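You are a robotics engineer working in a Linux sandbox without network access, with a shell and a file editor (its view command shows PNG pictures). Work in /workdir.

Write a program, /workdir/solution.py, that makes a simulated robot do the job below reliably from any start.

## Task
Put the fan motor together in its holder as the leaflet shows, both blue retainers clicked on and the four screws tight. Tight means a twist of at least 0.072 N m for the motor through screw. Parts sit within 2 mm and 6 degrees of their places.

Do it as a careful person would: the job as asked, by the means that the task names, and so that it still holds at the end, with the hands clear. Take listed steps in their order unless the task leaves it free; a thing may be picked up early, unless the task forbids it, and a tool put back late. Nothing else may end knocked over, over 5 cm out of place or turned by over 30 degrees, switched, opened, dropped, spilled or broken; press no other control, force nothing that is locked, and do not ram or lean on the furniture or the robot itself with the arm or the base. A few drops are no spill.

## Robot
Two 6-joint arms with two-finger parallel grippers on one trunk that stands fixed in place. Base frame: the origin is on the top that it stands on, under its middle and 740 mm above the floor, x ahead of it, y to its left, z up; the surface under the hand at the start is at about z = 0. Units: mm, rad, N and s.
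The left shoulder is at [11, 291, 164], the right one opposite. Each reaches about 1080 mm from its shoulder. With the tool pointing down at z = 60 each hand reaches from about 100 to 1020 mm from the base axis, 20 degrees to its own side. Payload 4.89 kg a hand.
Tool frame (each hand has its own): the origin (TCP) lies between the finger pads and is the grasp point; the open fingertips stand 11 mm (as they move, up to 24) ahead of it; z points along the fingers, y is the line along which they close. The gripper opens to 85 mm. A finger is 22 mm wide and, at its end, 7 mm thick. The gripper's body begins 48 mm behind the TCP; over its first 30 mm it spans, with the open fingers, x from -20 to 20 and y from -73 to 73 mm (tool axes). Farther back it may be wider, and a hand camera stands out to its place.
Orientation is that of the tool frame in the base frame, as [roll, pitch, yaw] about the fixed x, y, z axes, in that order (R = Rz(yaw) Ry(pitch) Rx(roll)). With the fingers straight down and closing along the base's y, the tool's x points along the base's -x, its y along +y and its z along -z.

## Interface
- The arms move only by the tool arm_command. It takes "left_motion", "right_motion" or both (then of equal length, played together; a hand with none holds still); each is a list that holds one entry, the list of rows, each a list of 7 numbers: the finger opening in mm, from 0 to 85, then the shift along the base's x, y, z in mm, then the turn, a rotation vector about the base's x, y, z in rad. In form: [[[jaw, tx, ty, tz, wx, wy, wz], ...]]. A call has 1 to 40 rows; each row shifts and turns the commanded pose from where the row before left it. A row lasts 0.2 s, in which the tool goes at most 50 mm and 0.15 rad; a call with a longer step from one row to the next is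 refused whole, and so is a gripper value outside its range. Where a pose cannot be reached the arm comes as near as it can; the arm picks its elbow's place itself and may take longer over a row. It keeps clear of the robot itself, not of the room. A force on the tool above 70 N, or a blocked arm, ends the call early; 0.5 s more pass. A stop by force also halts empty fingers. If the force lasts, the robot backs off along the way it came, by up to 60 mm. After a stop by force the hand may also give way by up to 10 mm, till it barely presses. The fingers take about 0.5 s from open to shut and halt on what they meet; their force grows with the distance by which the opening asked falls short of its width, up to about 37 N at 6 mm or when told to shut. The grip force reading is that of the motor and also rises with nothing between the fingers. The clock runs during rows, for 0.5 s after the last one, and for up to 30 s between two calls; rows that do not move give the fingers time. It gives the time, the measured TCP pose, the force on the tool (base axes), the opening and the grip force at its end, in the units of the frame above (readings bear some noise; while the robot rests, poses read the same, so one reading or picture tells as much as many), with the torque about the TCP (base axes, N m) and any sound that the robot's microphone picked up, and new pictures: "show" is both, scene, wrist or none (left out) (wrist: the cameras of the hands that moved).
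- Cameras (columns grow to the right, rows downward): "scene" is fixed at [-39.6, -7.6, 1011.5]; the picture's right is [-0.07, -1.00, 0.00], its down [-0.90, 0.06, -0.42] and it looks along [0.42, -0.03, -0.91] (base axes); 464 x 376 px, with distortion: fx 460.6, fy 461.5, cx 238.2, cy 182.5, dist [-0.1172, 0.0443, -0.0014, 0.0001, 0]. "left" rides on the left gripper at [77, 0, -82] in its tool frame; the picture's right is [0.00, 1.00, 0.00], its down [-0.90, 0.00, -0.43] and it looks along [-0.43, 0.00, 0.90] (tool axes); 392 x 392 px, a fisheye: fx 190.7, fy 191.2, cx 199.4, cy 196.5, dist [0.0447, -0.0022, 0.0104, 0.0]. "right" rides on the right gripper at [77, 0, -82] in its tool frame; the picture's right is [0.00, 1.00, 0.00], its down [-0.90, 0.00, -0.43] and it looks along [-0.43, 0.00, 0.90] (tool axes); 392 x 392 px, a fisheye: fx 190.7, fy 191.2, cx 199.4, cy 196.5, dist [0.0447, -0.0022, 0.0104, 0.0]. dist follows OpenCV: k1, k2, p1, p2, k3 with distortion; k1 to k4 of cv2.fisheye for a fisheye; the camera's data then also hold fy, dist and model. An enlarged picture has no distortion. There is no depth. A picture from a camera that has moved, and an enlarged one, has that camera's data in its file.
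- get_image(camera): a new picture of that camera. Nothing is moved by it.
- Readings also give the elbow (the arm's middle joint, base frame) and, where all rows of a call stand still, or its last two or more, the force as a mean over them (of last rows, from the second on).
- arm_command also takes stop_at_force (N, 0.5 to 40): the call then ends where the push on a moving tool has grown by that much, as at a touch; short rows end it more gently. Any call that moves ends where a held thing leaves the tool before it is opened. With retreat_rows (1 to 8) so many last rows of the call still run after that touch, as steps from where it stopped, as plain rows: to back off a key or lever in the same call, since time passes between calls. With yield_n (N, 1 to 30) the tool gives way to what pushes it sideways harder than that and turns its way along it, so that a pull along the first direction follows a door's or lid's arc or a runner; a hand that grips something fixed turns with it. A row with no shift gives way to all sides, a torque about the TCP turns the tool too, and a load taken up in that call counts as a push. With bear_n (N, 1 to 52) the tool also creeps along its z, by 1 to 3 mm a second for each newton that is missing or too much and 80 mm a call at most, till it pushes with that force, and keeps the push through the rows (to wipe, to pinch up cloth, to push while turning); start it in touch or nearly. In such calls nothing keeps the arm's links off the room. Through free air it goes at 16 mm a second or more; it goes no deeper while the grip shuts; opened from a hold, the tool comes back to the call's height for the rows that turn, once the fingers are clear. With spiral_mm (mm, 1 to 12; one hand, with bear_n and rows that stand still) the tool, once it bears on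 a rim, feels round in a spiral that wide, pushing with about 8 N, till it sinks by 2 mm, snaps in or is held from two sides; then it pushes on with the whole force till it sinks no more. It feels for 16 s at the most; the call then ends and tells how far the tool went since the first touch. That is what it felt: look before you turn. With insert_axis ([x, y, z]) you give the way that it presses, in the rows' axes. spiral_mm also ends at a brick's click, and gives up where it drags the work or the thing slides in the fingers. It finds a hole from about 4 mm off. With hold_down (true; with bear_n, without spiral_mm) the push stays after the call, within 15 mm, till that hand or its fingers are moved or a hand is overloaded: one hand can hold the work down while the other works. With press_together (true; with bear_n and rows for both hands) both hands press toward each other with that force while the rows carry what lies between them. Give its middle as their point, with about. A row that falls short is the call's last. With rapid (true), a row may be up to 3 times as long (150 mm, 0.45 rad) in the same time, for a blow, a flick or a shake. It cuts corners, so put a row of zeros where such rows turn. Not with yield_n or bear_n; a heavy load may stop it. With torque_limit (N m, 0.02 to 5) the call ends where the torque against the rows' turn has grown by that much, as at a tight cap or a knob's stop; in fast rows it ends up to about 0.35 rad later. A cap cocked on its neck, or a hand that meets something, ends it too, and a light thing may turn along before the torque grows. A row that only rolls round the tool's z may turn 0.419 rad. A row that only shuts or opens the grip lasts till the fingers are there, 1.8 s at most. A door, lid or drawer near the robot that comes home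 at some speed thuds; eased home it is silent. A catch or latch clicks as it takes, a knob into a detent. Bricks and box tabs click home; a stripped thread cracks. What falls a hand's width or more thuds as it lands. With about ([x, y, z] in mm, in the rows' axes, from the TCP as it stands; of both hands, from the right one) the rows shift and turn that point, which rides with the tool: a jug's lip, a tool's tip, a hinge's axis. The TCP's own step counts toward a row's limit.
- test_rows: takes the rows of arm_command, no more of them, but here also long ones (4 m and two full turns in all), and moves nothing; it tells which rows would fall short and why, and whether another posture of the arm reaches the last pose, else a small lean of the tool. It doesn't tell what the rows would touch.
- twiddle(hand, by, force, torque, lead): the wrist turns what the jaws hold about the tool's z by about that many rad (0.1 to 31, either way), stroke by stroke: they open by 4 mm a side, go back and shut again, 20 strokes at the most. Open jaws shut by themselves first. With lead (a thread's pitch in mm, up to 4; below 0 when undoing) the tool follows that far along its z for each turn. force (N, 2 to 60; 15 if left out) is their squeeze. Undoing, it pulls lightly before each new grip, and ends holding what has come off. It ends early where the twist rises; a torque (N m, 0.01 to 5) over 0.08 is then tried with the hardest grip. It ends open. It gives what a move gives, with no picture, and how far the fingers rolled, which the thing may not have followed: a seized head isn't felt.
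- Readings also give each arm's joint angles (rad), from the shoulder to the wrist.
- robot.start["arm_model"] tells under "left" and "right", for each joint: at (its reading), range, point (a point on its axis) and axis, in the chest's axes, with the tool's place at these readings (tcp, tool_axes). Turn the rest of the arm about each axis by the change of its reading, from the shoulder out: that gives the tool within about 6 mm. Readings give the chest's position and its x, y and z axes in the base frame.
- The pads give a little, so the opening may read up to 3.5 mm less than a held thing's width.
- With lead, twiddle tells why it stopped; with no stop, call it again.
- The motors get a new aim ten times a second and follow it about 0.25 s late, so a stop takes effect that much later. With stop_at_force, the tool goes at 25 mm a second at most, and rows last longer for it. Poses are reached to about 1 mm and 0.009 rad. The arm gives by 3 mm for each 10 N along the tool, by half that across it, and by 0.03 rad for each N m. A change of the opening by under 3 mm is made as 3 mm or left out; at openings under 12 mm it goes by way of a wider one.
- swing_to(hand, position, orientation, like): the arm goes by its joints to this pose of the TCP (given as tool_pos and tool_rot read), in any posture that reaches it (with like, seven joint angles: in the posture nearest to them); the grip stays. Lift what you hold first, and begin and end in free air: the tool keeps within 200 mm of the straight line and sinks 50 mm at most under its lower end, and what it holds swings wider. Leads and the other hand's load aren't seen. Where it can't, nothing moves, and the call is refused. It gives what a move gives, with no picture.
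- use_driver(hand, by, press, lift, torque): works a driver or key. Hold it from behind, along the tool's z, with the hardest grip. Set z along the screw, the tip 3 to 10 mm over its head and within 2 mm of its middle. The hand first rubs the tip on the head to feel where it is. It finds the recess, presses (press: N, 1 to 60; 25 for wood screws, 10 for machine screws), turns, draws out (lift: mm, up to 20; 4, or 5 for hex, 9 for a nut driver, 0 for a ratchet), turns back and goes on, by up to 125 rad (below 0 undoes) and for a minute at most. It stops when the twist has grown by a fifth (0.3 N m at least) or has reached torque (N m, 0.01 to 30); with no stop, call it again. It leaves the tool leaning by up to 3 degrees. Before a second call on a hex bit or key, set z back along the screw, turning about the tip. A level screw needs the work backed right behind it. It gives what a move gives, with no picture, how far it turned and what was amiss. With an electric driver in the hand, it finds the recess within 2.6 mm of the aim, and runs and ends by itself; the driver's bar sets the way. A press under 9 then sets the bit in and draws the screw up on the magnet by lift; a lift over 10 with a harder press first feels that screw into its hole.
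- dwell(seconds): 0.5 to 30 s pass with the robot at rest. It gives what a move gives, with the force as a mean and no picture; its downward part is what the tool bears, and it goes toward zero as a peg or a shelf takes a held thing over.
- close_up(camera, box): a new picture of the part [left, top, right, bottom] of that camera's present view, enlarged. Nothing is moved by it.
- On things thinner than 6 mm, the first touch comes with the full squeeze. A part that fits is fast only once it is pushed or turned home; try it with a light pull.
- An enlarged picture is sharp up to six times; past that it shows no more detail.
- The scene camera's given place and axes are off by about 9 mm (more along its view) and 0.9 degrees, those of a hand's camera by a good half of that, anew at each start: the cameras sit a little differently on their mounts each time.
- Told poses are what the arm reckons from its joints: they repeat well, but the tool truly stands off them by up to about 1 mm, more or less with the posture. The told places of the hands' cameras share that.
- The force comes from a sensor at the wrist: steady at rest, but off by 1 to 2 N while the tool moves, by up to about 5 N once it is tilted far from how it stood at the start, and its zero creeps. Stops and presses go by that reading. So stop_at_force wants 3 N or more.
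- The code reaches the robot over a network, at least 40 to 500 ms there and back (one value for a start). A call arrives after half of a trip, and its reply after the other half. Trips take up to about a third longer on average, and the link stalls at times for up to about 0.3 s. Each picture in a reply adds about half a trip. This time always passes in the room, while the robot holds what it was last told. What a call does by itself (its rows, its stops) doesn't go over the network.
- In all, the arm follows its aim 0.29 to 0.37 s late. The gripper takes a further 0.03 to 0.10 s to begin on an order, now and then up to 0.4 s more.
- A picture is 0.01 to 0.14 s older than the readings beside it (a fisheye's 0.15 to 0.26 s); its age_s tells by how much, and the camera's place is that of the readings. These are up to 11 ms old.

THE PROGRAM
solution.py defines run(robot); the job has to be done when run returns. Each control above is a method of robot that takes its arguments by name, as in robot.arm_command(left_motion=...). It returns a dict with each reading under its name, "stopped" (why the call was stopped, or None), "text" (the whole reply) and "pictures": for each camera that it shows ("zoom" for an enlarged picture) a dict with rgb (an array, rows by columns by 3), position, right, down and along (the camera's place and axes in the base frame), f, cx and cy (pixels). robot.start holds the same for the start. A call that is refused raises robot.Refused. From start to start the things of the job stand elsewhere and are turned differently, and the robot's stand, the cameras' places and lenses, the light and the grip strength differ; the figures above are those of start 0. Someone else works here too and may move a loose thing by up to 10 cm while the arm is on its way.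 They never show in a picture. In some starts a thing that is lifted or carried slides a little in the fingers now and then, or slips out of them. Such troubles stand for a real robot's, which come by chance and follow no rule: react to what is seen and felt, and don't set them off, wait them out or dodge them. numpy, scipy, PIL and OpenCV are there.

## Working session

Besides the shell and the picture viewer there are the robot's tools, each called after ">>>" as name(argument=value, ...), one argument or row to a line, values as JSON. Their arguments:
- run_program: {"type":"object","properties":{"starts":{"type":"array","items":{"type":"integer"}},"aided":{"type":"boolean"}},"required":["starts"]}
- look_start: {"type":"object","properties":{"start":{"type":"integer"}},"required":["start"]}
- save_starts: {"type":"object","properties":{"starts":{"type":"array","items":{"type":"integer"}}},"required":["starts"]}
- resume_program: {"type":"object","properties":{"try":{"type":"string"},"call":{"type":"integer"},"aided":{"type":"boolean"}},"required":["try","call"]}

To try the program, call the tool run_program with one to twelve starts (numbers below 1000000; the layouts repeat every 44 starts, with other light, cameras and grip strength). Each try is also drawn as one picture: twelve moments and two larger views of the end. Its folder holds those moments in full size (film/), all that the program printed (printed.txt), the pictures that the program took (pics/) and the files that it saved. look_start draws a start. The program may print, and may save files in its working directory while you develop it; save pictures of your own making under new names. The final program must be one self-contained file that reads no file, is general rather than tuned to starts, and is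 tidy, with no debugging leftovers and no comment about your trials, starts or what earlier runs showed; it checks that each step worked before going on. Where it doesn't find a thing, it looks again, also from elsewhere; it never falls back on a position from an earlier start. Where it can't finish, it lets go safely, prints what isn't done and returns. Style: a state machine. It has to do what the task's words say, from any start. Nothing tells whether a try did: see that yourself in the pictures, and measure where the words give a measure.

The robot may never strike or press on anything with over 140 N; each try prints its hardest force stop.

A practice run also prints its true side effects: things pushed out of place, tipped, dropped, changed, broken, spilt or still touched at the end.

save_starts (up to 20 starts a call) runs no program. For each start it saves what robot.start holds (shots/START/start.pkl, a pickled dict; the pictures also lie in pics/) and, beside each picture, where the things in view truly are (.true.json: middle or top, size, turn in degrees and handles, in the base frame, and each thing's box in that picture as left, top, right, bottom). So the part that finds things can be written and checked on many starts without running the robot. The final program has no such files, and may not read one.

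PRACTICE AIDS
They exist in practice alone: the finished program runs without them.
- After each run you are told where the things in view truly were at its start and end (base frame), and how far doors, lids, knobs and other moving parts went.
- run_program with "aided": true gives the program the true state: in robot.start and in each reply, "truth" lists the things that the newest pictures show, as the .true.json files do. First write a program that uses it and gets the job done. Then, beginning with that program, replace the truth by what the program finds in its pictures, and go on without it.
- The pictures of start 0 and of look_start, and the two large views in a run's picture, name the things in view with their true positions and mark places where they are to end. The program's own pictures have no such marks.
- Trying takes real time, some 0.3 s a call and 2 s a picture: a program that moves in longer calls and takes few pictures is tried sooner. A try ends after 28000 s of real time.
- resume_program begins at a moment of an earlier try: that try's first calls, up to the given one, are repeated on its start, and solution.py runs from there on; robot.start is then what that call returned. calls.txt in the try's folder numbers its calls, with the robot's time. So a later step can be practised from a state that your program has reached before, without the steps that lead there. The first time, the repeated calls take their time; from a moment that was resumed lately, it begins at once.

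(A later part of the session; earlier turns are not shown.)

```bash
cd /workdir && cat src/f_job.py
```

```text
# ---------------------------------------------------------------- the job

@dataclass
class Step:
    """A part, the thing on whose axis it goes, the height of its foot when home and where it first
    meets the others, how far it is left to slide down by itself, and the hole that it goes into."""
    kind: Kind
    on: Kind
    foot: float
    entry: float
    slide: float = 0.0
    hole: tuple = (0.0, 0.0)


STEPS = [
    Step(REAR_SHIELD, HOLDER, 30, 35),
    Step(BUSH, REAR_SHIELD, 40, 45),
    Step(FELT, REAR_SHIELD, 40, 52),
    Step(RETAINER, REAR_SHIELD, 46, 49),
    Step(WASHER, REAR_SHIELD, 54.5, 57),
    Step(STATOR, REAR_SHIELD, 49, 60),
    Step(ROTOR, REAR_SHIELD, 8, 58),
    Step(SLEEVE, REAR_SHIELD, 81, 164, slide=10),
    Step(WASHER, REAR_SHIELD, 91, 164, slide=4),
    Step(FRONT_SHIELD, STATOR, 76, 144),
    *(Step(SCREW, FRONT_SHIELD, 57, 100.3, hole=hole) for hole in HOLES),
    Step(DRIVER, DRIVER_STAND, 6, 70),
    Step(BUSH, FRONT_SHIELD, 106, 164),
    Step(FELT, FRONT_SHIELD, 106, 118),
    Step(RETAINER, FRONT_SHIELD, 112, 157),
]
SHAFT_ENTRY = 140    # a part that meets the others higher than this goes over the shaft
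TIGHT_HEAD = 104     # the height of a screw's head when it is driven home
TORQUE = 0.1
CLICK_FORCE = 50
PATIENCE = 12        # setbacks borne within one step

State = Enum("State", "SURVEY FIND PICK NUDGE PUT_ASIDE TIGHTEN PLACE CLICK CONFIRM RECOVER FINISH")


def sits(thing, home):
    """Whether the thing was seen well, and at the pose home."""
    if not thing or thing.score < 0.48 or tilt_of(thing.pose) > 0.09:
        return False
    miss = thing.middle - Thing(thing.kind, home).middle
    return norm(miss[:2]) < 2 + 0.03 * thing.kind.height and abs(miss[2]) < 2


class Job:
    """The state machine: each state is a method that does its work and returns the next state."""

    def __init__(self, robot):
        self.robot, self.bench = robot, Bench(robot)
        self.hand = self.bench.hands[-1]    # the one that worked last
        self.done, self.setbacks, self.surveyed = 0, 0, False
        self.offered = False    # whether the present part has been brought to its place
        self.retry = False      # whether the held part gets another try before it is put aside
        self.clicked = False
        self.shaft_top, self.tight = None, []

    def run(self):
        state = State.SURVEY
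        while state:
            self.setbacks += state in (State.NUDGE, State.PUT_ASIDE, State.RECOVER)
            if self.setbacks > PATIENCE:
                state = State.FINISH
            try:
                state = getattr(self, state.name.lower())()
            except (Trouble, self.robot.Refused) as trouble:
                print(f"{state.name.lower()}: {trouble}")
                state = None if state is State.FINISH else State.RECOVER

    @property
    def step(self):
        return STEPS[self.done]

    @property
    def wanted(self):
        return FIXTURES + [step.kind for step in STEPS[self.done:]]

    @property
    def use(self):
        """The state that follows once the present step's thing is in the hand."""
        return State.TIGHTEN if self.step.kind is DRIVER else State.PLACE

    def fitted(self, kind):
        return [thing for thing in self.bench.obstacles if thing.kind is kind][-1]

    @property
    def home(self):
        """The pose in which the present step's part is to end."""
        base = self.fitted(self.step.on).pose
        return posed(at(apply(base, [*self.step.hole, 0]), self.step.foot), yaw_of(base))

    def sight(self, kind, pose):
        """The part near pose in the stack, measured from two sides."""
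        height = max(self.bench.ceiling(pose[:3, 3]), Thing(kind, pose).top) + 45
        pictures = self.bench.view(self.hand, Thing(kind, pose), height)
        return measure(pictures, kind, pose, 1.5 + 0.03 * kind.height,
                       (1.5, 1.5, 2, 0.02, 0.02, 0.03 * bool(kind.period)))

    def survey(self):
        bench = self.bench
        bench.search([HOLDER])
        if not bench.known(HOLDER):
            raise Trouble("the holder is nowhere to be seen")
        pictures = {hand: [] for hand in bench.hands.values()}
        bench.calibrate(pictures, 240)
        bench.find_leaflet()
        bench.search(self.wanted)
        for kind in bench.missing([LEAFLET, *SEATS]):
            raise Trouble(f"the {kind.name} is nowhere to be seen")
        bench.calibrate(pictures, 115)
        self.surveyed = True
        return State.FIND

    def find(self):
        if self.done == len(STEPS):
            return State.FINISH
        kind = self.step.kind
        if kind in self.bench.missing(self.wanted):
            self.bench.search(self.wanted)
        if not self.bench.known(kind):
            for stand in (stand for stand, (held, _) in SEATS.items() if held is kind):
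                self.bench.stock(self.fitted(stand))
            raise Trouble(f"no {kind.name} is to be seen")
        if self.step.entry > SHAFT_ENTRY:
            rotor = self.sight(ROTOR, posed(at(self.home[:3, 3], 8)))
            top = apply(rotor.pose, [0, 0, ROTOR.height])
            self.shaft_top = top if rotor.score > 0.45 else self.home[:3, 3]
        return State.PICK

    def pick(self):
        bench = self.bench
        thing = bench.choose(self.step.kind)
        if not thing:
            return State.NUDGE
        grasp = bench.aim_at(thing)
        self.hand, self.retry = grasp.hand, grasp.direct and thing.kind is self.step.kind
        bench.take(thing, grasp)
        return self.use if self.retry else State.PUT_ASIDE

    def nudge(self):
        thing = self.bench.known(self.step.kind)[-1]
        if thing.seated:
            raise Trouble(f"neither hand can get at the {thing.kind.name}")
        self.bench.nudge(thing)
        return State.FIND

    def put_aside(self):
        self.bench.put_aside(self.hand)
        return State.PICK

    def tighten(self):
        bench, hand = self.bench, self.hand
        screws = [thing for thing in bench.stack if thing.kind is SCREW and thing not in self.tight]
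        if not screws:
            return State.PLACE
        head, height = apply(screws[0].pose, [0, 0, SCREW.height]), bench.ceiling(screws[0].middle) + 15
        bench.bring(hand, [posed(head, hand.coordinates(hand.pose)[3])], height)
        tip = hand.load.pose[:3, 3]
        if hand.feel(head + 9 * UP - hand.foot, 5, 5):
            raise Trouble("the driver met something above the screw")
        hand.settle(head + 6 * UP, tip)
        stopped = hand.note(self.robot.use_driver(hand=hand.side, by=100, press=10, lift=4, torque=TORQUE))
        depth = hand.foot[2]
        hand.slide((height - depth) * UP, 10)
        if "twist" not in stopped or depth > TIGHT_HEAD + 2:
            raise Trouble(f"the screw did not come tight: {stopped}")
        self.tight.append(screws[0])
        self.retry = True
        return State.TIGHTEN

    def place(self):
        bench, hand, step, home = self.bench, self.hand, self.step, self.home
        if step.kind is SCREW:
            yaws = np.arctan2(step.hole[1], step.hole[0]) + PI + np.array([0, 0.3, -0.3])
        else:
            yaws = {DRIVER: [-PI / 2], ROTOR: np.arange(8) * PI / 4}.get(step.kind, np.arange(4) * PI / 2)
        end, self.offered = home[:3, 3] + step.slide * UP, True
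        bench.bring(hand, [posed(end, yaw_of(home) + yaw) for yaw in yaws], bench.ceiling(end) + 15)
        bench.lower(hand, at(self.shaft_top if step.entry > SHAFT_ENTRY else end, step.entry), end)
        bench.let_go(hand)
        return State.CONFIRM

    def click(self):
        """Presses on the retainer's collar with the fingers a little apart, the shaft between them."""
        hand, top = self.hand, self.home[:3, 3] + RETAINER.height * UP
        hand.heard = ""
        hand.grip(12)
        tips = [0, 0, fingertip(hand.opening)]
        hand.settle(at(top, hand.tips), tips)
        if hand.feel(top + 4 * UP - apply(hand.pose, tips), 5, 4):
            raise Trouble("the fingers met something above the retainer")
        hand.settle(top + 2 * UP, tips)
        free, way = hand.push, 0
        try:
            while "snap" not in hand.heard and hand.push < free + CLICK_FORCE and way < 30:
                hand.slide(-2 * UP)
                way += 2
        finally:
            self.clicked = "snap" in hand.heard or hand.push > free + CLICK_FORCE and hand.tips < top[2] - 0.5
        hand.jaw = 16.0
        hand.slide(way * UP, 5)
        self.bench.withdraw(hand)
        if not self.clicked:
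            raise Trouble("the retainer did not click")
        return State.CONFIRM

    def confirm(self):
        kind, home = self.step.kind, self.home
        if kind is DRIVER:
            home = home @ posed(0.0, -PI / 2)
        thing = self.sight(kind, home)
        if not sits(thing, home):
            holder = self.fitted(HOLDER).middle
            floors = np.arange(0, self.bench.ceiling(holder), 20)
            thing = self.bench.seek(kind, at(holder, floors[-1] / 2), 55, floors)
        if not sits(thing, home):
            self.bench.things += [thing] if thing else []
            self.offered = self.clicked = False
            raise Trouble(f"the {kind.name} does not sit in its place")
        if kind is RETAINER and not self.clicked:
            return State.CLICK
        self.bench.stack.append(thing)
        self.done, self.setbacks, self.offered, self.clicked = self.done + 1, 0, False, False
        return State.FIND

    def recover(self):
        """Gets the hand clear and takes the step up again from as far as it has come."""
        self.bench.tiles = {}
        self.bench.withdraw(self.hand)
        if not self.surveyed:
            return State.SURVEY
        if not self.hand.load:
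            self.bench.empty(self.hand)
            return State.CONFIRM if self.offered else State.FIND
        if self.retry:
            self.retry = False
            return self.use
        self.offered = False
        return State.PUT_ASIDE

    def finish(self):
        for step in STEPS[self.done:]:
            print(f"not done: {step.kind.name}")
        self.bench.withdraw(self.hand)
        if self.hand.load:
            self.bench.put_aside(self.hand)
        for hand in self.bench.hands.values():
            self.bench.park(hand)


def run(robot):
    Job(robot).run()
```

```bash
cd /workdir && cat src/e_bench.py
```

```text
# ---------------------------------------------------------------- the bench

LEANS = np.radians([0, 15, -15, 30, -30, 45, -45])
OFFSETS = (0, 4, -4, 7, -7, 8.3, -8.3)    # of a part from the middle of the pads
AROUND = [radius * np.array([np.cos(a), np.sin(a), 0])
          for radius, n in ((1.1, 6), (2.2, 10)) for a in np.arange(n) * 2 * PI / n]
# Rounds of looking at the table: the hand (1: left, -1: right), its x and y, and its yaw.
ROUNDS = [[(1, 400, 285, 0.0), (-1, 400, -285, 0.0), (-1, 400, 0, 0.0)],
          [(1, 350, 330, 0.6), (1, 350, 60, -0.6), (-1, 350, -330, -0.6), (-1, 350, -60, 0.6)],
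          [(1, 440, 240, -1.6), (1, 300, 40, 1.6), (-1, 440, -240, 1.6), (-1, 300, -40, -1.6)],
          [(1, 400, 450, 0.3), (-1, 400, -450, -0.3)]]
TILES = grid([-250, -75, 100], [-95, 95])
CELLS = grid([-50, 50], [-50, 50])


@dataclass(eq=False)
class Grasp:
    """The tool's pose round a thing, and the pose that the thing then has in the tool's frame.
    From a grasp that isn't direct the thing can only be put aside."""
    cost: float
    tool: np.ndarray
    held: np.ndarray
    direct: bool
    hand: Hand = None

    def __lt__(self, other):
        return self.cost < other.cost


def resting(kind, held):
    """The pose of the likeliest rest in which a thing that is held so can be set down, if any."""
    angle = np.arccos(np.clip(-held[2, 2], -1, 1))
    return next((posed(z * UP, 0, tilt) for tilt, z in kind.rests[:2] if abs(angle - tilt) < 1.1), None)


def ways_to_take(thing):
    """All grasps that suit the thing as it lies, whatever stands round it."""
    kind, grip, axis = thing.kind, thing.kind.grip, thing.pose[:3, 2]
    first = yaw_of(thing.pose) if thing.upright else np.arctan2(axis[1], axis[0])
    tip, closed = fingertip(grip.width), finger_balls(grip.width)
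    rest = PI / 2 if tilt_of(thing.pose) > 2.2 else kind.rests[0][0]    # overturned, it goes by its rim
    costs = {rest + lean: 25 + 10 * abs(lean) for lean in LEANS if not thing.seated}
    costs.update({angle: 2 * n for n, angle in enumerate(grip.angles)})
    for angle, height, offset, lift in itertools.product(costs, grip.heights, OFFSETS, (0, 0.3, 0.6)):
        direct = angle in grip.angles
        depth = grip.depth + (0 if direct else grip.deeper)
        anchor, side = apply(thing.pose, height * UP), np.outer(np.linspace(grip.beyond, -depth, 20), UP)
        floor = anchor[2] - depth if thing.upright else 0.7
        for yaw in first + np.arange(0, 2 * PI - 0.01, grip.yaw_step):
            ahead, left = np.array([[np.cos(yaw), np.sin(yaw), 0], [-np.sin(yaw), np.cos(yaw), 0]])
            lean = wrap(angle - np.arctan2(axis @ ahead, axis[2]))
            if abs(axis @ left) > 0.13 or abs(lean) > 1.1:
                continue
            tool = tool_pose(anchor, yaw, lean) @ posed([offset, 0, depth - tip])
            tool = shifted(tool, (max(floor - lowest(carried(closed, tool)), 0) + lift * depth) * UP)
            held = posed((anchor - tool[:3, 3]) @ tool[:3, :3] * [1, 0, 1], 0, angle - PI)
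            x, _, z = apply(held, side).T
            inside = np.minimum(11 - np.abs(x), tip - z)    # how far the line of touch is within the pads
            bite, spin = np.mean(inside > -0.01), first - yaw if kind.period else 0
            aside, held = abs(held[0, 3]), held @ posed(-height * UP, spin)
            drop = -lowest(carried(closed, resting(kind, held) @ inverse(held))) if grip.deeper else 0
            if bite * (depth + grip.beyond) > 0.35 * grip.depth + grip.beyond and inside.max() > 2 and drop < 3.5:
                cost = (costs[angle] + 0.8 * aside + 12 * (1 - bite) + 2 * max(drop, 0)
                        + 10 * max(3 - inside.max(), 0) + 8 * abs(wrap(spin, PI / 2))
                        + 1.5 * grip.heights.index(height) + 20 * abs(axis @ left))
                yield Grasp(cost, tool, held, direct)


def column(balls, pose):
    """What the balls sweep on their way down to pose."""
    return np.vstack([carried(balls, shifted(pose, z * UP)) for z in (0, 10, 25, 45, 70)])


def alike(pose, other, distance):
    return norm((pose - other)[:3, 3]) < distance and norm((pose - other)[:3, :3]) < 0.1


class Bench:
    """Both hands and all that is known of the table. While one hand works the other is parked."""

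    def __init__(self, robot):
        self.hands = {1: Hand(robot, "left"), -1: Hand(robot, "right")}
        self.room = [Thing(POST, posed([-40, 0, 0]))]
        self.room += [Thing(ARM_BASE, posed(at(hand.base, 0))) for hand in self.hands.values()]
        self.things = []     # what stands or lies about
        self.stack = []      # what has been put in its place
        self.ghosts = []     # what wasn't there at a closer look
        self.refused = []    # grasps that could not be made
        self.tiles = {}      # the pictures of each round
        self.origin = None   # where the held thing was taken from

    def known(self, kind):
        return [thing for thing in self.things if thing.kind is kind]

    @property
    def obstacles(self):
        return self.things + self.stack

    def ceiling(self, point):
        """The height of what stands near point."""
        plumb = np.linspace(at(point, 0), at(point, 200), 21)
        return max([thing.top for thing in self.obstacles
                    if thing.kind is not LEAFLET and thing.distance(plumb).min() < 45], default=0)

    # -- moving

    def leeway(self, hand, poses, balls):
        """How far the arm keeps from itself, the other arm and the room at the poses, and its links
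        from the things. balls fill its gripper."""
        postures = [hand.posture(pose) for pose in poses]
        if None in postures:
            return -np.inf
        ends = [np.vstack([carried(balls, pose), p.lower[-2:]]) for pose, p in zip(poses, postures)]
        links = np.vstack([posture.lower for posture in postures])
        whole = np.vstack([links, *ends])
        return min(*(apart(end, posture.upper) for end, posture in zip(ends, postures)),
                   apart(whole, self.hands[-hand.outward].parked), gap(whole, self.room),
                   gap(links, self.obstacles) - 10)

    def clear(self, hand, poses, leeway, margin):
        balls = hand.balls()
        swept = np.vstack([carried(balls, pose) for pose in poses])
        return gap(swept, self.obstacles) > margin and self.leeway(hand, poses, balls) >= leeway

    def routes(self, hand, goal):
        """Lists of corners that lead up, across and down to goal, clear of all that is known:
        straight, in a bow away from the robot, or by a place where the wrist has room to turn."""
        start, balls = hand.pose, hand.balls()
        if not self.clear(hand, [goal], 0, 0.5):
            return
        leeway = min(8, *(self.leeway(hand, [pose], balls) - 2 for pose in (start, goal)))
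        leeway = max(leeway, -12)
        rises = [next((rise for rise in range(0, 400, 20)
                       if not self.clear(hand, [shifted(pose, (rise + 20) * UP)], leeway, 0)), 400)
                 for pose in (start, goal)]
        for bow in (0, 90, 180, None):
            for level in min(start[2, 3], goal[2, 3]) + 20 * np.arange(12) ** 1.3:
                up, over = (shifted(pose, np.clip(level - pose[2, 3], 0, rise) * UP)
                            for pose, rise in zip((start, goal), rises))
                a, b = hand.coordinates(up), hand.coordinates(over)
                x, y, _, yaw, lean = (a + b) / 2
                vias = ([tool_pose([340, 100 * hand.outward, level], *v[3:]) for v in (a, b)] if bow is None
                        else [tool_pose([x + bow, y, level], yaw, lean)])
                path = hand.path([up, *vias, over], 20)[1:]
                if min(lowest(carried(balls, pose)) for pose in path) > 45 and self.clear(hand, path, leeway, 14):
                    yield [up, *vias, over, goal]
                    break

    def travel(self, hand, goal, depth=0.0):
        """Takes the hand to goal if it can get there and sink by depth; returns whether it did."""
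        for corners in self.routes(hand, goal):
            if goal is not hand.park:
                self.park(self.hands[-hand.outward])
            objection = hand.objection(corners + [shifted(goal, -depth * UP)])
            if not objection:
                hand.move(*corners)
                return True
            if "no clear posture" in objection:
                break
        return False

    def park(self, hand):
        return alike(hand.pose, hand.park, 10) or self.travel(hand, hand.park)

    def effort(self, hand, tool, balls):
        """The hand's effort at the pose; it grows as the arm's leeway there and above shrinks."""
        leeway = self.leeway(hand, [shifted(tool, z * UP) for z in (0, 40, 80)], balls)
        return hand.effort(tool) + max(30 - leeway, 0) / 3 if leeway > 2 else np.inf

    # -- finding things

    def missing(self, wanted):
        return [kind for kind in dict.fromkeys(wanted) if len(self.known(kind)) < wanted.count(kind)]

    def credible(self, thing, eye):
        """Whether the thing is neither inside nor behind another, and no known ghost."""
        sight = balls_at(np.linspace(thing.middle, eye, 120), 0)
        return gap(sight, self.obstacles) > -0.5 and not any(
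            ghost.kind is thing.kind and norm(ghost.middle - thing.middle) < 10 for ghost in self.ghosts)

    def add(self, thing):
        self.things.append(thing)
        if thing.kind is HOLDER:
            self.room[3:] = [Thing(WALL, thing.pose @ wall) for wall in WALLS]
        if thing.kind in SEATS:
            self.stock(thing)

    def stock(self, stand):
        """Expects a thing in each of the stand's seats."""
        kind, seats = SEATS[stand.kind]
        self.things += [Thing(kind, stand.pose @ seat) for seat in seats]

    def seek(self, kind, point, half, floors):
        """Looks twice, from above all things, for one of the kind near point; None if there is none."""
        x, y = np.clip(point[:2], (280, -330), (450, 330))
        hand, pictures = self.hands[1 if y > 0 else -1], []
        hand.jaw = 0.0
        for shift in ((0, -50), (0, 50), (90, -50), (90, 50)):
            if len(pictures) < 2 and self.travel(hand, tool_pose(at(np.add((x, y), shift), 275), 0)):
                pictures.append(hand.look(point, kind.span + half + 5))
        return next((thing for thing in locate(pictures, kind, point, half, floors) if thing.score > 0.45
                     and any(self.credible(thing, picture.eye) for picture in pictures)), None)

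    def recognise(self, tiles, wanted):
        """Adds what the tiles (picture, centre) show of the wanted things, usual rests first.
        What is doubtful gets a closer look."""
        for usual, kind in itertools.product((True, False), [HOLDER, *FIXTURES, *LOOSE]):
            rests, tries = kind.rests[:kind.usual] if usual else kind.rests[kind.usual:], 3
            if kind not in self.missing(wanted) or not rests:
                continue
            found = [(thing, picture) for picture, centre in tiles for cell in CELLS
                     for thing in spot(picture, kind, centre + cell, 50, rests, 1 + (kind.span < 25))]
            for thing, picture in sorted(found, key=lambda pair: -pair[0].score):
                if tries and thing.score > 0.35 and kind in self.missing(wanted) and self.credible(thing, picture.eye):
                    sure = kind is HOLDER or usual and thing.score > 0.65 and kind is not DRIVER_STAND
                    if seen := thing if sure else self.seek(kind, thing.middle, 15, [0]):
                        self.add(seen)
                    else:
                        self.ghosts.append(thing)
                        tries -= 1

    def search(self, wanted):
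        """Looks over the table, from ever new places, till all wanted things are known."""
        for n, posts in enumerate(ROUNDS):
            if not self.missing(wanted):
                return
            if n not in self.tiles:
                self.tiles[n] = []
                for side, x, y, yaw in posts:
                    hand = self.hands[side]
                    hand.jaw = 0.0
                    if self.travel(hand, tool_pose([x, y, 350], yaw)):
                        self.tiles[n] += [(hand.look(at(c, 0), 150), c) for c in TILES + (x, y)]
            for picture, _ in self.tiles[n]:
                picture.correct()
            self.recognise(self.tiles[n], wanted)
        self.ghosts = []

    def find_leaflet(self):
        """It stands up at the far side, where a camera or a wrist could meet it."""
        for hand, y in itertools.product(self.hands.values(), (0, 100)):
            hand.jaw = 0.0
            if not self.known(LEAFLET) and self.travel(hand, tool_pose([380, y * hand.outward, 400], 0)):
                picture = hand.look([520, 0, 40], 380)
                found = [thing for cell in grid(range(470, 721, 60), range(-240, 241, 60))
                         for thing in spot(picture, LEAFLET, cell, 30, LEAFLET.rests)]
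                self.things += sorted((t for t in found if t.score > 0.4), key=lambda t: -t.score)[:1]

    def calibrate(self, pictures, height):
        """Each hand adds three views of the holder to its pictures and fits its camera to them."""
        holder, poses = self.known(HOLDER)[0], []
        for hand in self.hands.values():
            hand.jaw, hand.shift = 85.0, np.zeros(3)
            above = at(holder.middle, height)
            heading = hand.posture(tool_pose(above, 0)).heading
            for roll in (-2 * PI / 3, 0, 2 * PI / 3):
                if self.travel(hand, tool_pose(above, heading + roll)):
                    pictures[hand].append(hand.look(holder.middle, 90))
            if len(pictures[hand]) < 3:
                raise Trouble(f"the {hand.side} hand can't look at the holder from all sides")
            poses.append(hand.calibrate(pictures[hand], holder.pose))
        holder.pose = poses[1]
        self.hands[1].shift = at((poses[1] - poses[0])[:2, 3], 0)

    def view(self, hand, thing, height):
        """Two pictures of the thing from different sides, with the hand at height."""
        pictures, (x, y, _, yaw, _) = [], hand.coordinates(hand.pose)
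        shape = thing.kind.head or thing.kind.shape
        point = apply(thing.pose, shape.middle)
        for swing in (0, 1, -1, 2, 0.5, -0.5):
            if len(pictures) < 2 and self.travel(hand, tool_pose(at(point, height), yaw + swing * PI / 2)):
                pictures.append(hand.look(point, np.linalg.norm(shape.edges[:, :3] - shape.middle, axis=1).max() + 9))
        if len(pictures) < 2:
            raise Trouble(f"the {thing.kind.name} can't be looked at from two sides")
        return pictures

    def examine(self, hand, thing, afresh):
        """Corrects the thing's pose by a close look; forgets the thing if it isn't there."""
        kind = thing.kind
        point = apply(thing.pose, kind.head.middle) if thing.seated else thing.middle
        pictures = [hand.look(point, (3 * kind.radius if thing.seated else kind.span) + 12)]
        best = measure(pictures, kind, thing.pose, 8, looseness(kind, thing.pose))
        if afresh and not thing.seated and (best.score < 0.7 or not thing.upright):
            if any(self.travel(hand, shifted(hand.pose, side * hand.pose[:3, 1])) for side in (70, -70)):
                pictures.append(hand.look(point, kind.span + 12))
                best = next(iter(locate(pictures, kind, point, 10, [max(thing.bottom, 0)])), best)
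        if best.score < 0.4:
            self.things.remove(thing)
            self.ghosts.append(thing)
            raise Trouble(f"the {kind.name} is no longer where it was seen")
        thing.pose = best.pose

    # -- taking and leaving things

    def grasps(self, thing):
        """The grasps that keep clear of the other things, cheapest first."""
        grip = thing.kind.grip
        near = [other for other in self.obstacles if other is not thing and other.distance(thing.middle) < 350]
        opened = gripper_balls(grip.width + grip.spare)
        balls = np.vstack([opened, finger_balls(grip.width)])
        heap = sorted(ways_to_take(thing))
        while heap:
            grasp = heapq.heappop(heap)
            if grasp.hand:
                if not any(other.hand is grasp.hand and alike(other.tool, grasp.tool, 12) for other in self.refused):
                    yield grasp
                continue
            swept = column(opened, grasp.tool)
            if gap(swept, [thing]) < 0.5 or lowest(swept) < -3:
                continue
            room = min(gap(column(balls, grasp.tool), near), 12)
            for hand in self.hands.values():
                effort = self.effort(hand, grasp.tool, balls) if room > 0.5 else np.inf
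                if effort < np.inf:
                    cost = grasp.cost + effort + 30 / (1 + room) - 30 / 13
                    heapq.heappush(heap, replace(grasp, cost=cost, hand=hand))

    def choose(self, kind):
        """The thing of the kind that is easiest to take, else a part that lies next to one, else None."""
        wanted = self.known(kind)
        neighbours = [thing for thing in self.things
                      if thing.kind in LOOSE and thing.kind is not kind and not thing.seated
                      and any(thing.distance(other.middle) < kind.span + 40 for other in wanted)]
        for things in (wanted, neighbours):
            costs = [next((grasp.cost for grasp in self.grasps(thing)), np.inf) for thing in things]
            if min(costs, default=np.inf) < np.inf:
                return things[np.argmin(costs)]
        self.refused = []
        return None

    def approach(self, thing):
        """Brings a hand above the best grasp that it can reach, and returns that."""
        grip = thing.kind.grip
        for grasp in self.grasps(thing):
            height = max(thing.top + 25, 60) - lowest(carried(finger_balls(grip.width), grasp.tool))
            grasp.hand.jaw = min(grip.width + grip.spare, 85)
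            self.refused.append(grasp)
            if self.travel(grasp.hand, shifted(grasp.tool, height * UP), height):
                return self.refused.pop()
        raise Trouble(f"neither hand can get at the {thing.kind.name}")

    def aim_at(self, thing):
        """Approaches and examines the thing till the hand stands right above its grasp."""
        grasp = self.approach(thing)
        for afresh in (True, False, False):
            before = grasp
            self.examine(grasp.hand, thing, afresh)
            grasp = self.approach(thing)
            if grasp.hand is before.hand and alike(grasp.tool, before.tool, 5):
                break
        return grasp

    def take(self, thing, grasp):
        hand, kind, grip = grasp.hand, thing.kind, thing.kind.grip
        hover, goal = hand.pose[2, 3], grasp.tool[:3, 3]
        above = goal + (grip.depth + 6) * UP
        self.refused.append(grasp)
        if hand.feel(above - hand.pose[:3, 3], 5, 5):
            raise Trouble(f"the fingers met something above the {kind.name}")
        hand.settle(above, tolerance=0.7)
        on_table = lowest(carried(finger_balls(grip.width), grasp.tool)) < 1.5
        hand.feel(goal - 2.5 * on_table * UP - hand.pose[:3, 3], 4, 0.8 if on_table else 1.5)
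        if hand.pose[2, 3] > goal[2] + 2:
            raise Trouble(f"the fingers met something at the {kind.name}")
        self.refused = []
        hand.grip(grip.squeeze if grasp.direct else 0.94 * grip.squeeze)
        if not hand.spans(kind):
            raise Trouble(f"the fingers did not close on the {kind.name}")
        miss = (goal - hand.pose[:3, 3]) @ grasp.tool[:3, :3]
        hand.load = Thing(kind, shifted(grasp.held, miss * [1, 0, 1]))
        self.tiles, self.origin = {}, grasp.tool @ grasp.held
        try:
            hand.slide((hover - hand.pose[2, 3]) * UP, 10)
            hand.check_load()
        finally:
            if hand.load:
                self.things.remove(thing)

    def draw_near(self, hand, tool):
        """Carries the load low over the table to just short of that pose, so that it can't fall far."""
        way = at((hand.pose - tool)[:2, 3], 0)
        near = shifted(tool, 140 * unit(way))
        sink = lowest(carried(hand.balls(), near)) - max(hand.bottom, 55)
        near = shifted(near, -sink * UP)
        if norm(way) > 170 and sink > 30 and self.clear(hand, hand.path([near, shifted(near, sink * UP)], 20), 8, 14):
            self.travel(hand, near)

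    def bring(self, hand, poses, height, exactly=True):
        """Brings the held thing to height above that of the poses which suits the arm best."""
        def tool_for(pose):
            return shifted(pose, (height - pose[2, 3]) * UP) @ inverse(hand.load.pose)

        efforts = [self.effort(hand, pose @ inverse(hand.load.pose), hand.balls()) for pose in poses]
        for pose in (poses[n] for n in np.argsort(efforts) if efforts[n] < np.inf):
            self.draw_near(hand, tool_for(pose))
            if self.travel(hand, tool_for(pose), height - pose[2, 3]):
                if exactly:
                    hand.check_load()
                    hand.move(tool_for(pose))
                return pose
        raise Trouble(f"the {hand.load.kind.name} can't be brought to its place")

    def lower(self, hand, entry, home):
        """Feels the held thing's foot down from entry to home, trying round about where it sticks."""
        foot, height = hand.load.pose[:3, 3], entry[2] + 2.5
        slack = 5 if hand.load.kind.height > 100 else 1.8
        hand.settle(at(entry, hand.foot[2]), foot, 1.0)
        if hand.feel(at(entry, height + 2) - hand.foot, 5, 4):
            height = hand.foot[2] + 2.5
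        offset, centre, deepest, around = np.zeros(3), np.zeros(3), np.inf, iter(())
        while offset is not None:
            share = np.clip((entry[2] - height) / (entry[2] - home[2]), 0, 1)
            hand.settle(at(entry + share * (home - entry), height) + centre + offset, foot)
            hand.feel(home + centre + offset - 1.5 * UP - hand.foot, 5, 1.3)
            if hand.foot[2] < home[2] + slack:
                return
            if hand.foot[2] < deepest - 2:
                centre, deepest, around = centre + offset, hand.foot[2], iter(AROUND)
            height, offset = hand.foot[2] + 2.5, next(around, None)
            hand.slide(2.5 * UP)
        raise Trouble(f"the {hand.load.kind.name} does not go into its place")

    def let_go(self, hand):
        """Opens the fingers and lifts them clear."""
        thing = Thing(hand.load.kind, hand.pose @ hand.load.pose)
        hand.load = None
        hand.grip(thing.kind.grip.width + thing.kind.grip.spare)
        hand.slide((max(self.ceiling(thing.middle), thing.top, 40) + 20 - hand.tips) * UP)

    def set_down(self, hand):
        """Lowers the held thing till it rests on whatever is under it, and lets go."""
        if not hand.feel(min(15 - hand.bottom, 0) * UP, 5, 4):
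            hand.feel(-(hand.tips + 4) * UP, 4, 1.5)
        self.let_go(hand)

    def withdraw(self, hand):
        """Lifts the hand clear of what stands round it; unless it has a load, it first opens."""
        rise = max(self.ceiling(hand.foot if hand.load else hand.pose[:3, 3]), 40) + 20 - hand.bottom
        if rise > 0:
            if not hand.load:
                hand.grip(hand.opening + 8)
            hand.slide(rise * UP)

    def free_places(self, hand, rest):
        """Poses with room round them in which the held thing can be left, and taken again."""
        kind = hand.load.kind
        spots = grid(range(160, 461, 20), range(-260, 261, 20), [0])
        spots = spots[[min(norm((spot - h.base)[:2]) for h in self.hands.values()) > 290 for spot in spots]]
        lying = [posed(0.0, yaw) @ rest for yaw in np.arange(8) * PI / 4]
        poses = [shifted(pose, at(spot - Thing(kind, pose).middle, 0)) for spot in spots for pose in lying]
        axes = np.array([apply(pose, np.linspace([0, 0, 0], kind.height * UP, 7)) for pose in poses])
        rooms = np.min([thing.distance(axes).min(1) for thing in self.obstacles], 0) - kind.radius
        costs = np.linalg.norm(axes[:, 3] - hand.foot, axis=1) / 50 - np.minimum(rooms, 50)
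        usual = tilt_of(rest) < kind.rests[0][0] + 0.1
        opened = gripper_balls(kind.grip.width + kind.grip.spare)
        for pose in (poses[n] for n in np.argsort(costs)[:150] if rooms[n] > 10):
            tool = pose @ inverse(hand.load.pose)
            if gap(column(opened, tool), self.obstacles) > 8 and self.effort(hand, tool, hand.balls()) < 10:
                grasp = next(self.grasps(Thing(kind, pose)), None)
                if grasp and (grasp.direct or not usual):
                    yield pose

    def put_aside(self, hand):
        """Lays the held thing on a free spot; one that is held on end goes back into its hole."""
        kind = hand.load.kind
        rest = resting(kind, hand.load.pose)
        if rest is None:
            poses, height = [self.origin], self.ceiling(self.origin[:3, 3]) + 15
        else:
            poses, height = list(itertools.islice(self.free_places(hand, rest), 6)), rest[2, 3] + 55
        pose = self.bring(hand, poses, height, exactly=False)
        self.set_down(hand)
        self.things.append(Thing(kind, pose))

    def empty(self, hand):
        """Shuts the fingers; whatever has stuck between them is left on a free spot."""
        hand.grip(0)
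        if hand.opening > 2.5:
            unknown = replace(STATOR, name="stuck thing", grip=Grip(hand.opening, (31,), 14, spare=40))
            hand.load = Thing(unknown, posed([0, 0, 65], 0, PI))
            self.put_aside(hand)
            self.things.pop()

    def pushes(self, thing):
        """Poses of the shut fingers behind a thing, each with a shift after which it can be taken."""
        balls, body = gripper_balls(0), apply(thing.pose, thing.kind.points)
        flat = thing.pose if thing.upright or thing.kind.head else posed(at(thing.middle, 0))
        for length, heading in itertools.product((30, 60, 100), np.arange(16) * PI / 8):
            ahead, left = turn(heading * UP).T[:2]
            track = balls_at(np.vstack([body + way * ahead for way in range(20, length + 21, 10)]), 0)
            ends = (Thing(thing.kind, shifted(flat, (length + more) * ahead)) for more in (-6, 10))
            if gap(track, self.obstacles + self.room) < 3 or not all(any(self.grasps(end)) for end in ends):
                continue
            back = ((thing.middle - body) @ ahead).max() + 12
            for height, aside, lean, spin in itertools.product(
                    (max(thing.bottom, 0) + 1.5, thing.top - 4), (0, 5, -5), LEANS, np.arange(4) * PI / 2):
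                fingers = carried(finger_balls(0), tool_pose(0.0, heading + spin, lean))
                tips = fingers[fingers[:, 2] < lowest(fingers) + 3, :3].mean(0)
                place = at(thing.middle - back * ahead + aside * left - tips, height - lowest(fingers))
                tool = tool_pose(place, heading + spin, lean)
                free = next((way for way in range(0, int(back), 2)
                             if gap(carried(balls, shifted(tool, way * ahead)), [thing]) < 0), 0)
                shift = (free + length) * ahead
                swept = np.vstack([column(balls, shifted(tool, k * shift)) for k in np.linspace(0, 1, 6)])
                if (free and lowest(swept) > 0 and gap(column(balls, tool), [thing]) > 1
                        and gap(swept, self.obstacles) > 1):
                    yield tool, shift

    def nudge(self, thing):
        """Pushes a thing that no hand can take out into the open, and looks where it then lies."""
        rise, balls = max(thing.top + 25, 60), gripper_balls(0)
        self.things.remove(thing)
        for tool, shift in self.pushes(thing):
            for hand in self.hands.values():
                hand.jaw = 0.0
                if (max(self.effort(hand, pose, balls) for pose in (tool, shifted(tool, shift))) < np.inf
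                        and self.travel(hand, shifted(tool, rise * UP), rise)):
                    if not hand.feel(-rise * UP, 5, 3):
                        hand.feel(shift, 8, 3)
                    hand.slide(rise * UP)
                    seen = self.seek(thing.kind, thing.middle + shift, 35, [0])
                    self.things += [seen] if seen else []
                    return
        raise Trouble(f"neither hand can get at the {thing.kind.name}")
```

```bash
cd /workdir && cat src/d_hands.py
```

```text
# ---------------------------------------------------------------- hands
# Balls are rows of x, y, z and radius.

PALM = np.array([[0, 0, -95, 48], [0, 0, -140, 48], [0, 0, -190, 48], [50, 0, -92, 26], [77, 0, -82, 28]])


def finger_balls(opening):
    across = opening / 2 + np.array([1, 6.5])
    return grid(np.linspace(-10, 10, 6), [*across, *-across], fingertip(opening) - np.array([1, 5, 11, 17]), [1])


def gripper_balls(opening):
    """Balls that fill the gripper and its camera, in the tool's frame."""
    half = opening / 2
    links = grid([-5, 5], half + np.array([7, 17, 25]), fingertip(opening) - np.array([26, 36, 46]), [8])
    side = np.vstack([links, grid([0], [20, max(half + 15, 45)], [-45, -65], [22])])
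    return np.vstack([finger_balls(opening), side, side * [1, -1, 1, 1], PALM])


def balls_at(centres, radius):
    return np.hstack([centres, np.full((len(centres), 1), radius)])


def carried(balls, pose):
    return np.hstack([apply(pose, balls[:, :3]), balls[:, 3:]])


def lowest(balls):
    return (balls[:, 2] - balls[:, 3]).min()


def gap(balls, things):
    return min([(thing.distance(balls[:, :3]) - balls[:, 3]).min() for thing in things], default=np.inf)


def apart(balls, others):
    return (cdist(balls[:, :3], others[:, :3]) - balls[:, 3:] - others[:, 3]).min()


@dataclass(eq=False)
class Posture:
    """Where the arm points, how its wrist is rolled, and balls that fill its two halves."""
    heading: float
    roll: float
    upper: np.ndarray
    lower: np.ndarray


class Hand:
    """One arm with its gripper and camera. Poses are in the frame that both hands share."""

    def __init__(self, robot, side):
        self.robot, self.side, self.reply = robot, side, robot.start
        self.outward = 1 if side == "left" else -1
        self.base = np.add(robot.start["chest position"], robot.start["arm_model"][side]["point"][0])
        self.mount, self.bias, self.shift = np.eye(4), np.zeros(3), np.zeros(3)
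        self.lens = robot.start["pictures"][side]
        self.lens_pose = inverse(self.told) @ camera_pose(self.lens)
        self.jaw = 85.0
        self.load = None    # the thing in the fingers, with its pose in the tool's frame
        self.heard = ""
        self.park = tool_pose([450, 260 * self.outward, 560], 0)
        posture = self.posture(self.park)
        self.parked = np.vstack([posture.upper, posture.lower, carried(gripper_balls(85), self.park)])

    @property
    def told(self):
        pose = posed(self.reply[f"{self.side}_tool_pos"])
        pose[:3, :3] = Rotation.from_euler("xyz", self.reply[f"{self.side}_tool_rot"]).as_matrix()
        return pose

    @property
    def pose(self):
        return shifted(self.told, self.shift)

    @property
    def opening(self):
        return float(self.reply[f"{self.side}_gripper_width"])

    @property
    def push(self):
        """The upward force on the tool."""
        return float(self.reply[f"{self.side}_ft_force"][2])

    def spans(self, kind):
        """Whether the fingers stand as they would on a thing of the kind."""
        return -kind.grip.give < self.opening - kind.grip.width < 2

    @property
    def slack(self):
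        """Whether the fingers press on nothing."""
        return self.reply[f"{self.side}_grip_force"] < 0.35

    @property
    def tips(self):
        """The height of the fingers' lowest point."""
        return lowest(carried(finger_balls(self.opening), self.pose))

    @property
    def foot(self):
        """Where the foot of the held thing is."""
        return (self.pose @ self.load.pose)[:3, 3]

    def posture(self, tool):
        """How the arm stands with its tool at that pose; None out of reach."""
        wrist = tool[:3, 3] - 242 * tool[:3, 2]
        out = (wrist - self.base)[:2]
        if norm(out) < 170:
            return None
        heading = np.arctan2(out[1], out[0]) + self.outward * np.arcsin(134 / norm(out))
        ahead, left = turn([0, 0, heading]).T[:2]
        inward = -self.outward * left
        knuckle = wrist - 100 * unit(np.cross(tool[:3, 2], left))
        x, z = (knuckle - self.base) @ ahead, knuckle[2] - self.base[2]
        length = np.hypot(x, z)
        roll = np.arctan2(-left @ tool[:3, 0], left @ tool[:3, 1])
        if not 145 < length < 800 or abs(roll) > 3.02:
            return None
        rise = np.arctan2(z, x) + np.arccos((425 ** 2 + length ** 2 - 392 ** 2) / (2 * 425 * length))
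        elbow = self.base + 425 * (np.cos(rise) * ahead + np.sin(rise) * UP)
        upper = np.vstack([balls_at(self.base + np.outer([70, 138], inward), 82),
                           balls_at(np.linspace(self.base, elbow, 10) + 138 * inward, 72)])
        forearm = np.linspace(elbow + 7 * inward, knuckle - 127 * inward, 7)
        return Posture(heading, roll, upper, balls_at(np.vstack([forearm, knuckle, wrist]), 60))

    def balls(self):
        """Balls that fill the gripper and its load, or the fingers' next place, in the tool's frame."""
        balls = gripper_balls(self.opening)
        if self.load:
            return np.vstack([balls, balls_at(apply(self.load.pose, self.load.kind.points), 0)])
        return np.vstack([balls, gripper_balls(self.jaw)]) if abs(self.jaw - self.opening) > 3 else balls

    @property
    def bottom(self):
        """The height of the lowest point of the gripper and its load."""
        return lowest(carried(self.balls(), self.pose))

    def effort(self, tool):
        """What a pose costs: the way there, a stretched or cramped arm, a wrist near its stop."""
        posture = self.posture(tool)
        way = np.abs(self.coordinates(tool) - self.coordinates(self.pose)) @ [0.002, 0.002, 0, 0.7, 0.7]
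        reach = norm((posture.lower[-1, :3] - self.base)[:2])
        return (way + max(reach - 450, 0) / 50 + max(260 - reach, 0) / 15
                + 15 * max(abs(posture.roll) - 2.5, 0))

    def coordinates(self, tool):
        """x, y, z, the yaw counted the way that keeps the wrist within its range, and the lean."""
        yaw, lean = yaw_and_lean(tool)
        out, posture = tool[:3, 3] - self.base, self.posture(tool)
        near = posture.heading + posture.roll if posture else np.arctan2(out[1], out[0])
        return np.array([*tool[:3, 3], near + wrap(yaw - near), lean])

    def path(self, corners, step, swing=0.13):
        """Tool poses through the corners, at most step (mm) and swing (rad) apart."""
        poses = corners[:1]
        for a, b in itertools.pairwise(map(self.coordinates, corners)):
            n = int(max(1, np.ceil(norm((b - a)[:3]) / step), np.ceil(np.abs(b - a)[3:].sum() / swing)))
            poses += [tool_pose(v[:3], *v[3:]) for v in np.linspace(a, b, n + 1)[1:]]
        return poses

    def rows(self, corners, step, swing=0.13):
        return [[float(v) for v in (self.jaw, *(b - a)[:3, 3],
                                    *Rotation.from_matrix(b[:3, :3] @ a[:3, :3].T).as_rotvec())]
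                for a, b in itertools.pairwise(self.path([self.pose, *corners], step, swing))]

    def steps(self, shift, step):
        n = int(np.ceil(norm(shift) / step)) or 1
        return [[float(v) for v in (self.jaw, *(shift / n), 0, 0, 0)] for _ in range(n)]

    def still(self, count):
        return self.steps(np.zeros(3), 1) * count

    def objection(self, corners):
        """Why the robot could not go through the corners; empty if it could."""
        text = self.robot.test_rows(**{f"{self.side}_motion": [self.rows(corners, 120, 0.5)[:40]]})["text"]
        return text if "fall short" in text else ""

    def note(self, reply):
        self.reply = reply
        self.heard += str(reply.get("heard") or "")
        return reply["stopped"] or ""

    def play(self, rows, **options):
        """Returns whether a touch ended the rows; any other stop is trouble."""
        for first in range(0, len(rows), 40):
            motion = {f"{self.side}_motion": [rows[first:first + 40]]}
            stopped = self.note(self.robot.arm_command(**motion, **options))
            eased = "left the tool" in stopped    # also said when a soft thing springs back
            if self.load and (eased and self.slack or not self.spans(self.load.kind)):
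                name, self.load = self.load.kind.name, None
                raise Trouble(f"the {name} slipped out of the {self.side} hand")
            if eased or "as much as was asked" in stopped:
                return not eased
            if stopped:
                raise Trouble(f"the {self.side} hand was stopped: {stopped}")
        return False

    def move(self, *corners):
        """Goes through the corners, with a short halt at each so that none is cut."""
        self.play(self.rows([corner for corner in corners for _ in range(2)], 28))
        if norm((self.pose - corners[-1])[:3, 3]) > 8:
            raise Trouble(f"the {self.side} hand fell short of its aim")

    def slide(self, shift, step=15.0):
        self.play(self.steps(shift, step) + self.still(1))

    def feel(self, shift, force, step):
        """Moves by shift, or till it touches with force; returns whether it touched.
        The force reading jumps at times, so an early touch must come twice at one place."""
        goal, before = self.pose[:3, 3] + shift, np.inf
        while self.play(self.steps(goal - self.pose[:3, 3], step), stop_at_force=force):
            left = norm(goal - self.pose[:3, 3])
            if left < 3.5 or before - left < 1.2:
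                return True
            before, step = left, min(step, 2)
        return False

    def settle(self, target, point=(0, 0, 0), tolerance=0.45):
        """Brings point (in the tool's frame) to target with small corrections."""
        for gain in (1, 1, 0.7, 0.5, 0.5):
            miss = target - apply(self.pose, point)
            if norm(miss[:2]) < tolerance and abs(miss[2]) < 1:
                return
            self.slide(gain * miss)

    def grip(self, opening):
        self.jaw = float(min(opening, 85))
        self.play(self.still(2))

    def look(self, point, radius):
        """An enlarged picture of what lies within radius of point."""
        lens, v = self.lens, apply(inverse(self.pose @ self.lens_pose @ self.mount), point)
        off_axis = max(norm(v[:2]), 1e-6)
        angle = np.arctan2(off_axis, v[2])
        angle *= 1 + sum(k * angle ** (2 * i + 2) for i, k in enumerate(lens["dist"]))
        middle = np.array([lens["cx"], lens["cy"]]) + lens["f"] * angle * v[:2] / off_axis
        size = np.array(np.shape(lens["rgb"])[1::-1])
        half = np.clip(lens["f"] * np.arctan(radius / norm(v)), size[0] / 12, size[0] / 2.6)
        middle = np.clip(middle, half, size - half)
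        box = [int(round(k)) for k in (*(middle - half), *(middle + half))]
        return Picture(self.robot.close_up(camera=self.side, box=box)["pictures"]["zoom"], self)

    def calibrate(self, pictures, holder):
        """Fits the camera's mount to pictures of the holder taken all round; returns its pose."""
        far = pictures[:3]
        self.bias = at(np.mean([(p.told - p.told_tool @ self.lens_pose)[:2, 3] for p in far], 0), 0)
        places = np.array([thing.pose[:3, 3] for picture in far
                           for thing in spot(picture, HOLDER, holder[:3, 3], 30, HOLDER.rests)])
        if len(places) < 3:
            raise Trouble(f"the {self.side} camera does not see the holder")
        holder = posed(at(places.mean(0), 0))
        offsets = [(holder[:3, 3] - place) @ p.camera[:3, :3] for place, p in zip(places, far)]
        mount = self.mount @ posed(np.mean(offsets, 0))

        def pose_of(x):
            self.mount = mount @ nudged(np.eye(4), x[:6], np.eye(4))
            for picture in pictures:
                picture.correct()
            return nudged(holder, [x[6], x[7], 0, 0, 0, x[8]], holder)

        spread = [6, 6, 8, 0.01, 0.01, 0.01, 10, 10, 0.01]
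        x, share = adjust(pictures, HOLDER.shape, pose_of, spread, [14, 10, 6, 4, 2.5, 2, 2])
        if share < 0.5:
            self.mount = np.eye(4)
            raise Trouble(f"the {self.side} camera does not agree with the holder")
        return pose_of(x)

    def check_load(self):
        """Measures how the held thing sits in the fingers."""
        kind = self.load.kind
        held = Thing(kind, self.pose @ self.load.pose)
        held = follow(self.look(held.middle, kind.span + 10), held)
        if held.score < (0.39 if kind is SCREW else 0.48):
            if held.score < 0.3 and self.slack:
                self.load = None
            raise Trouble(f"the {kind.name} is not where the fingers took it")
        self.load = Thing(kind, inverse(self.pose) @ held.pose, held.score)
```

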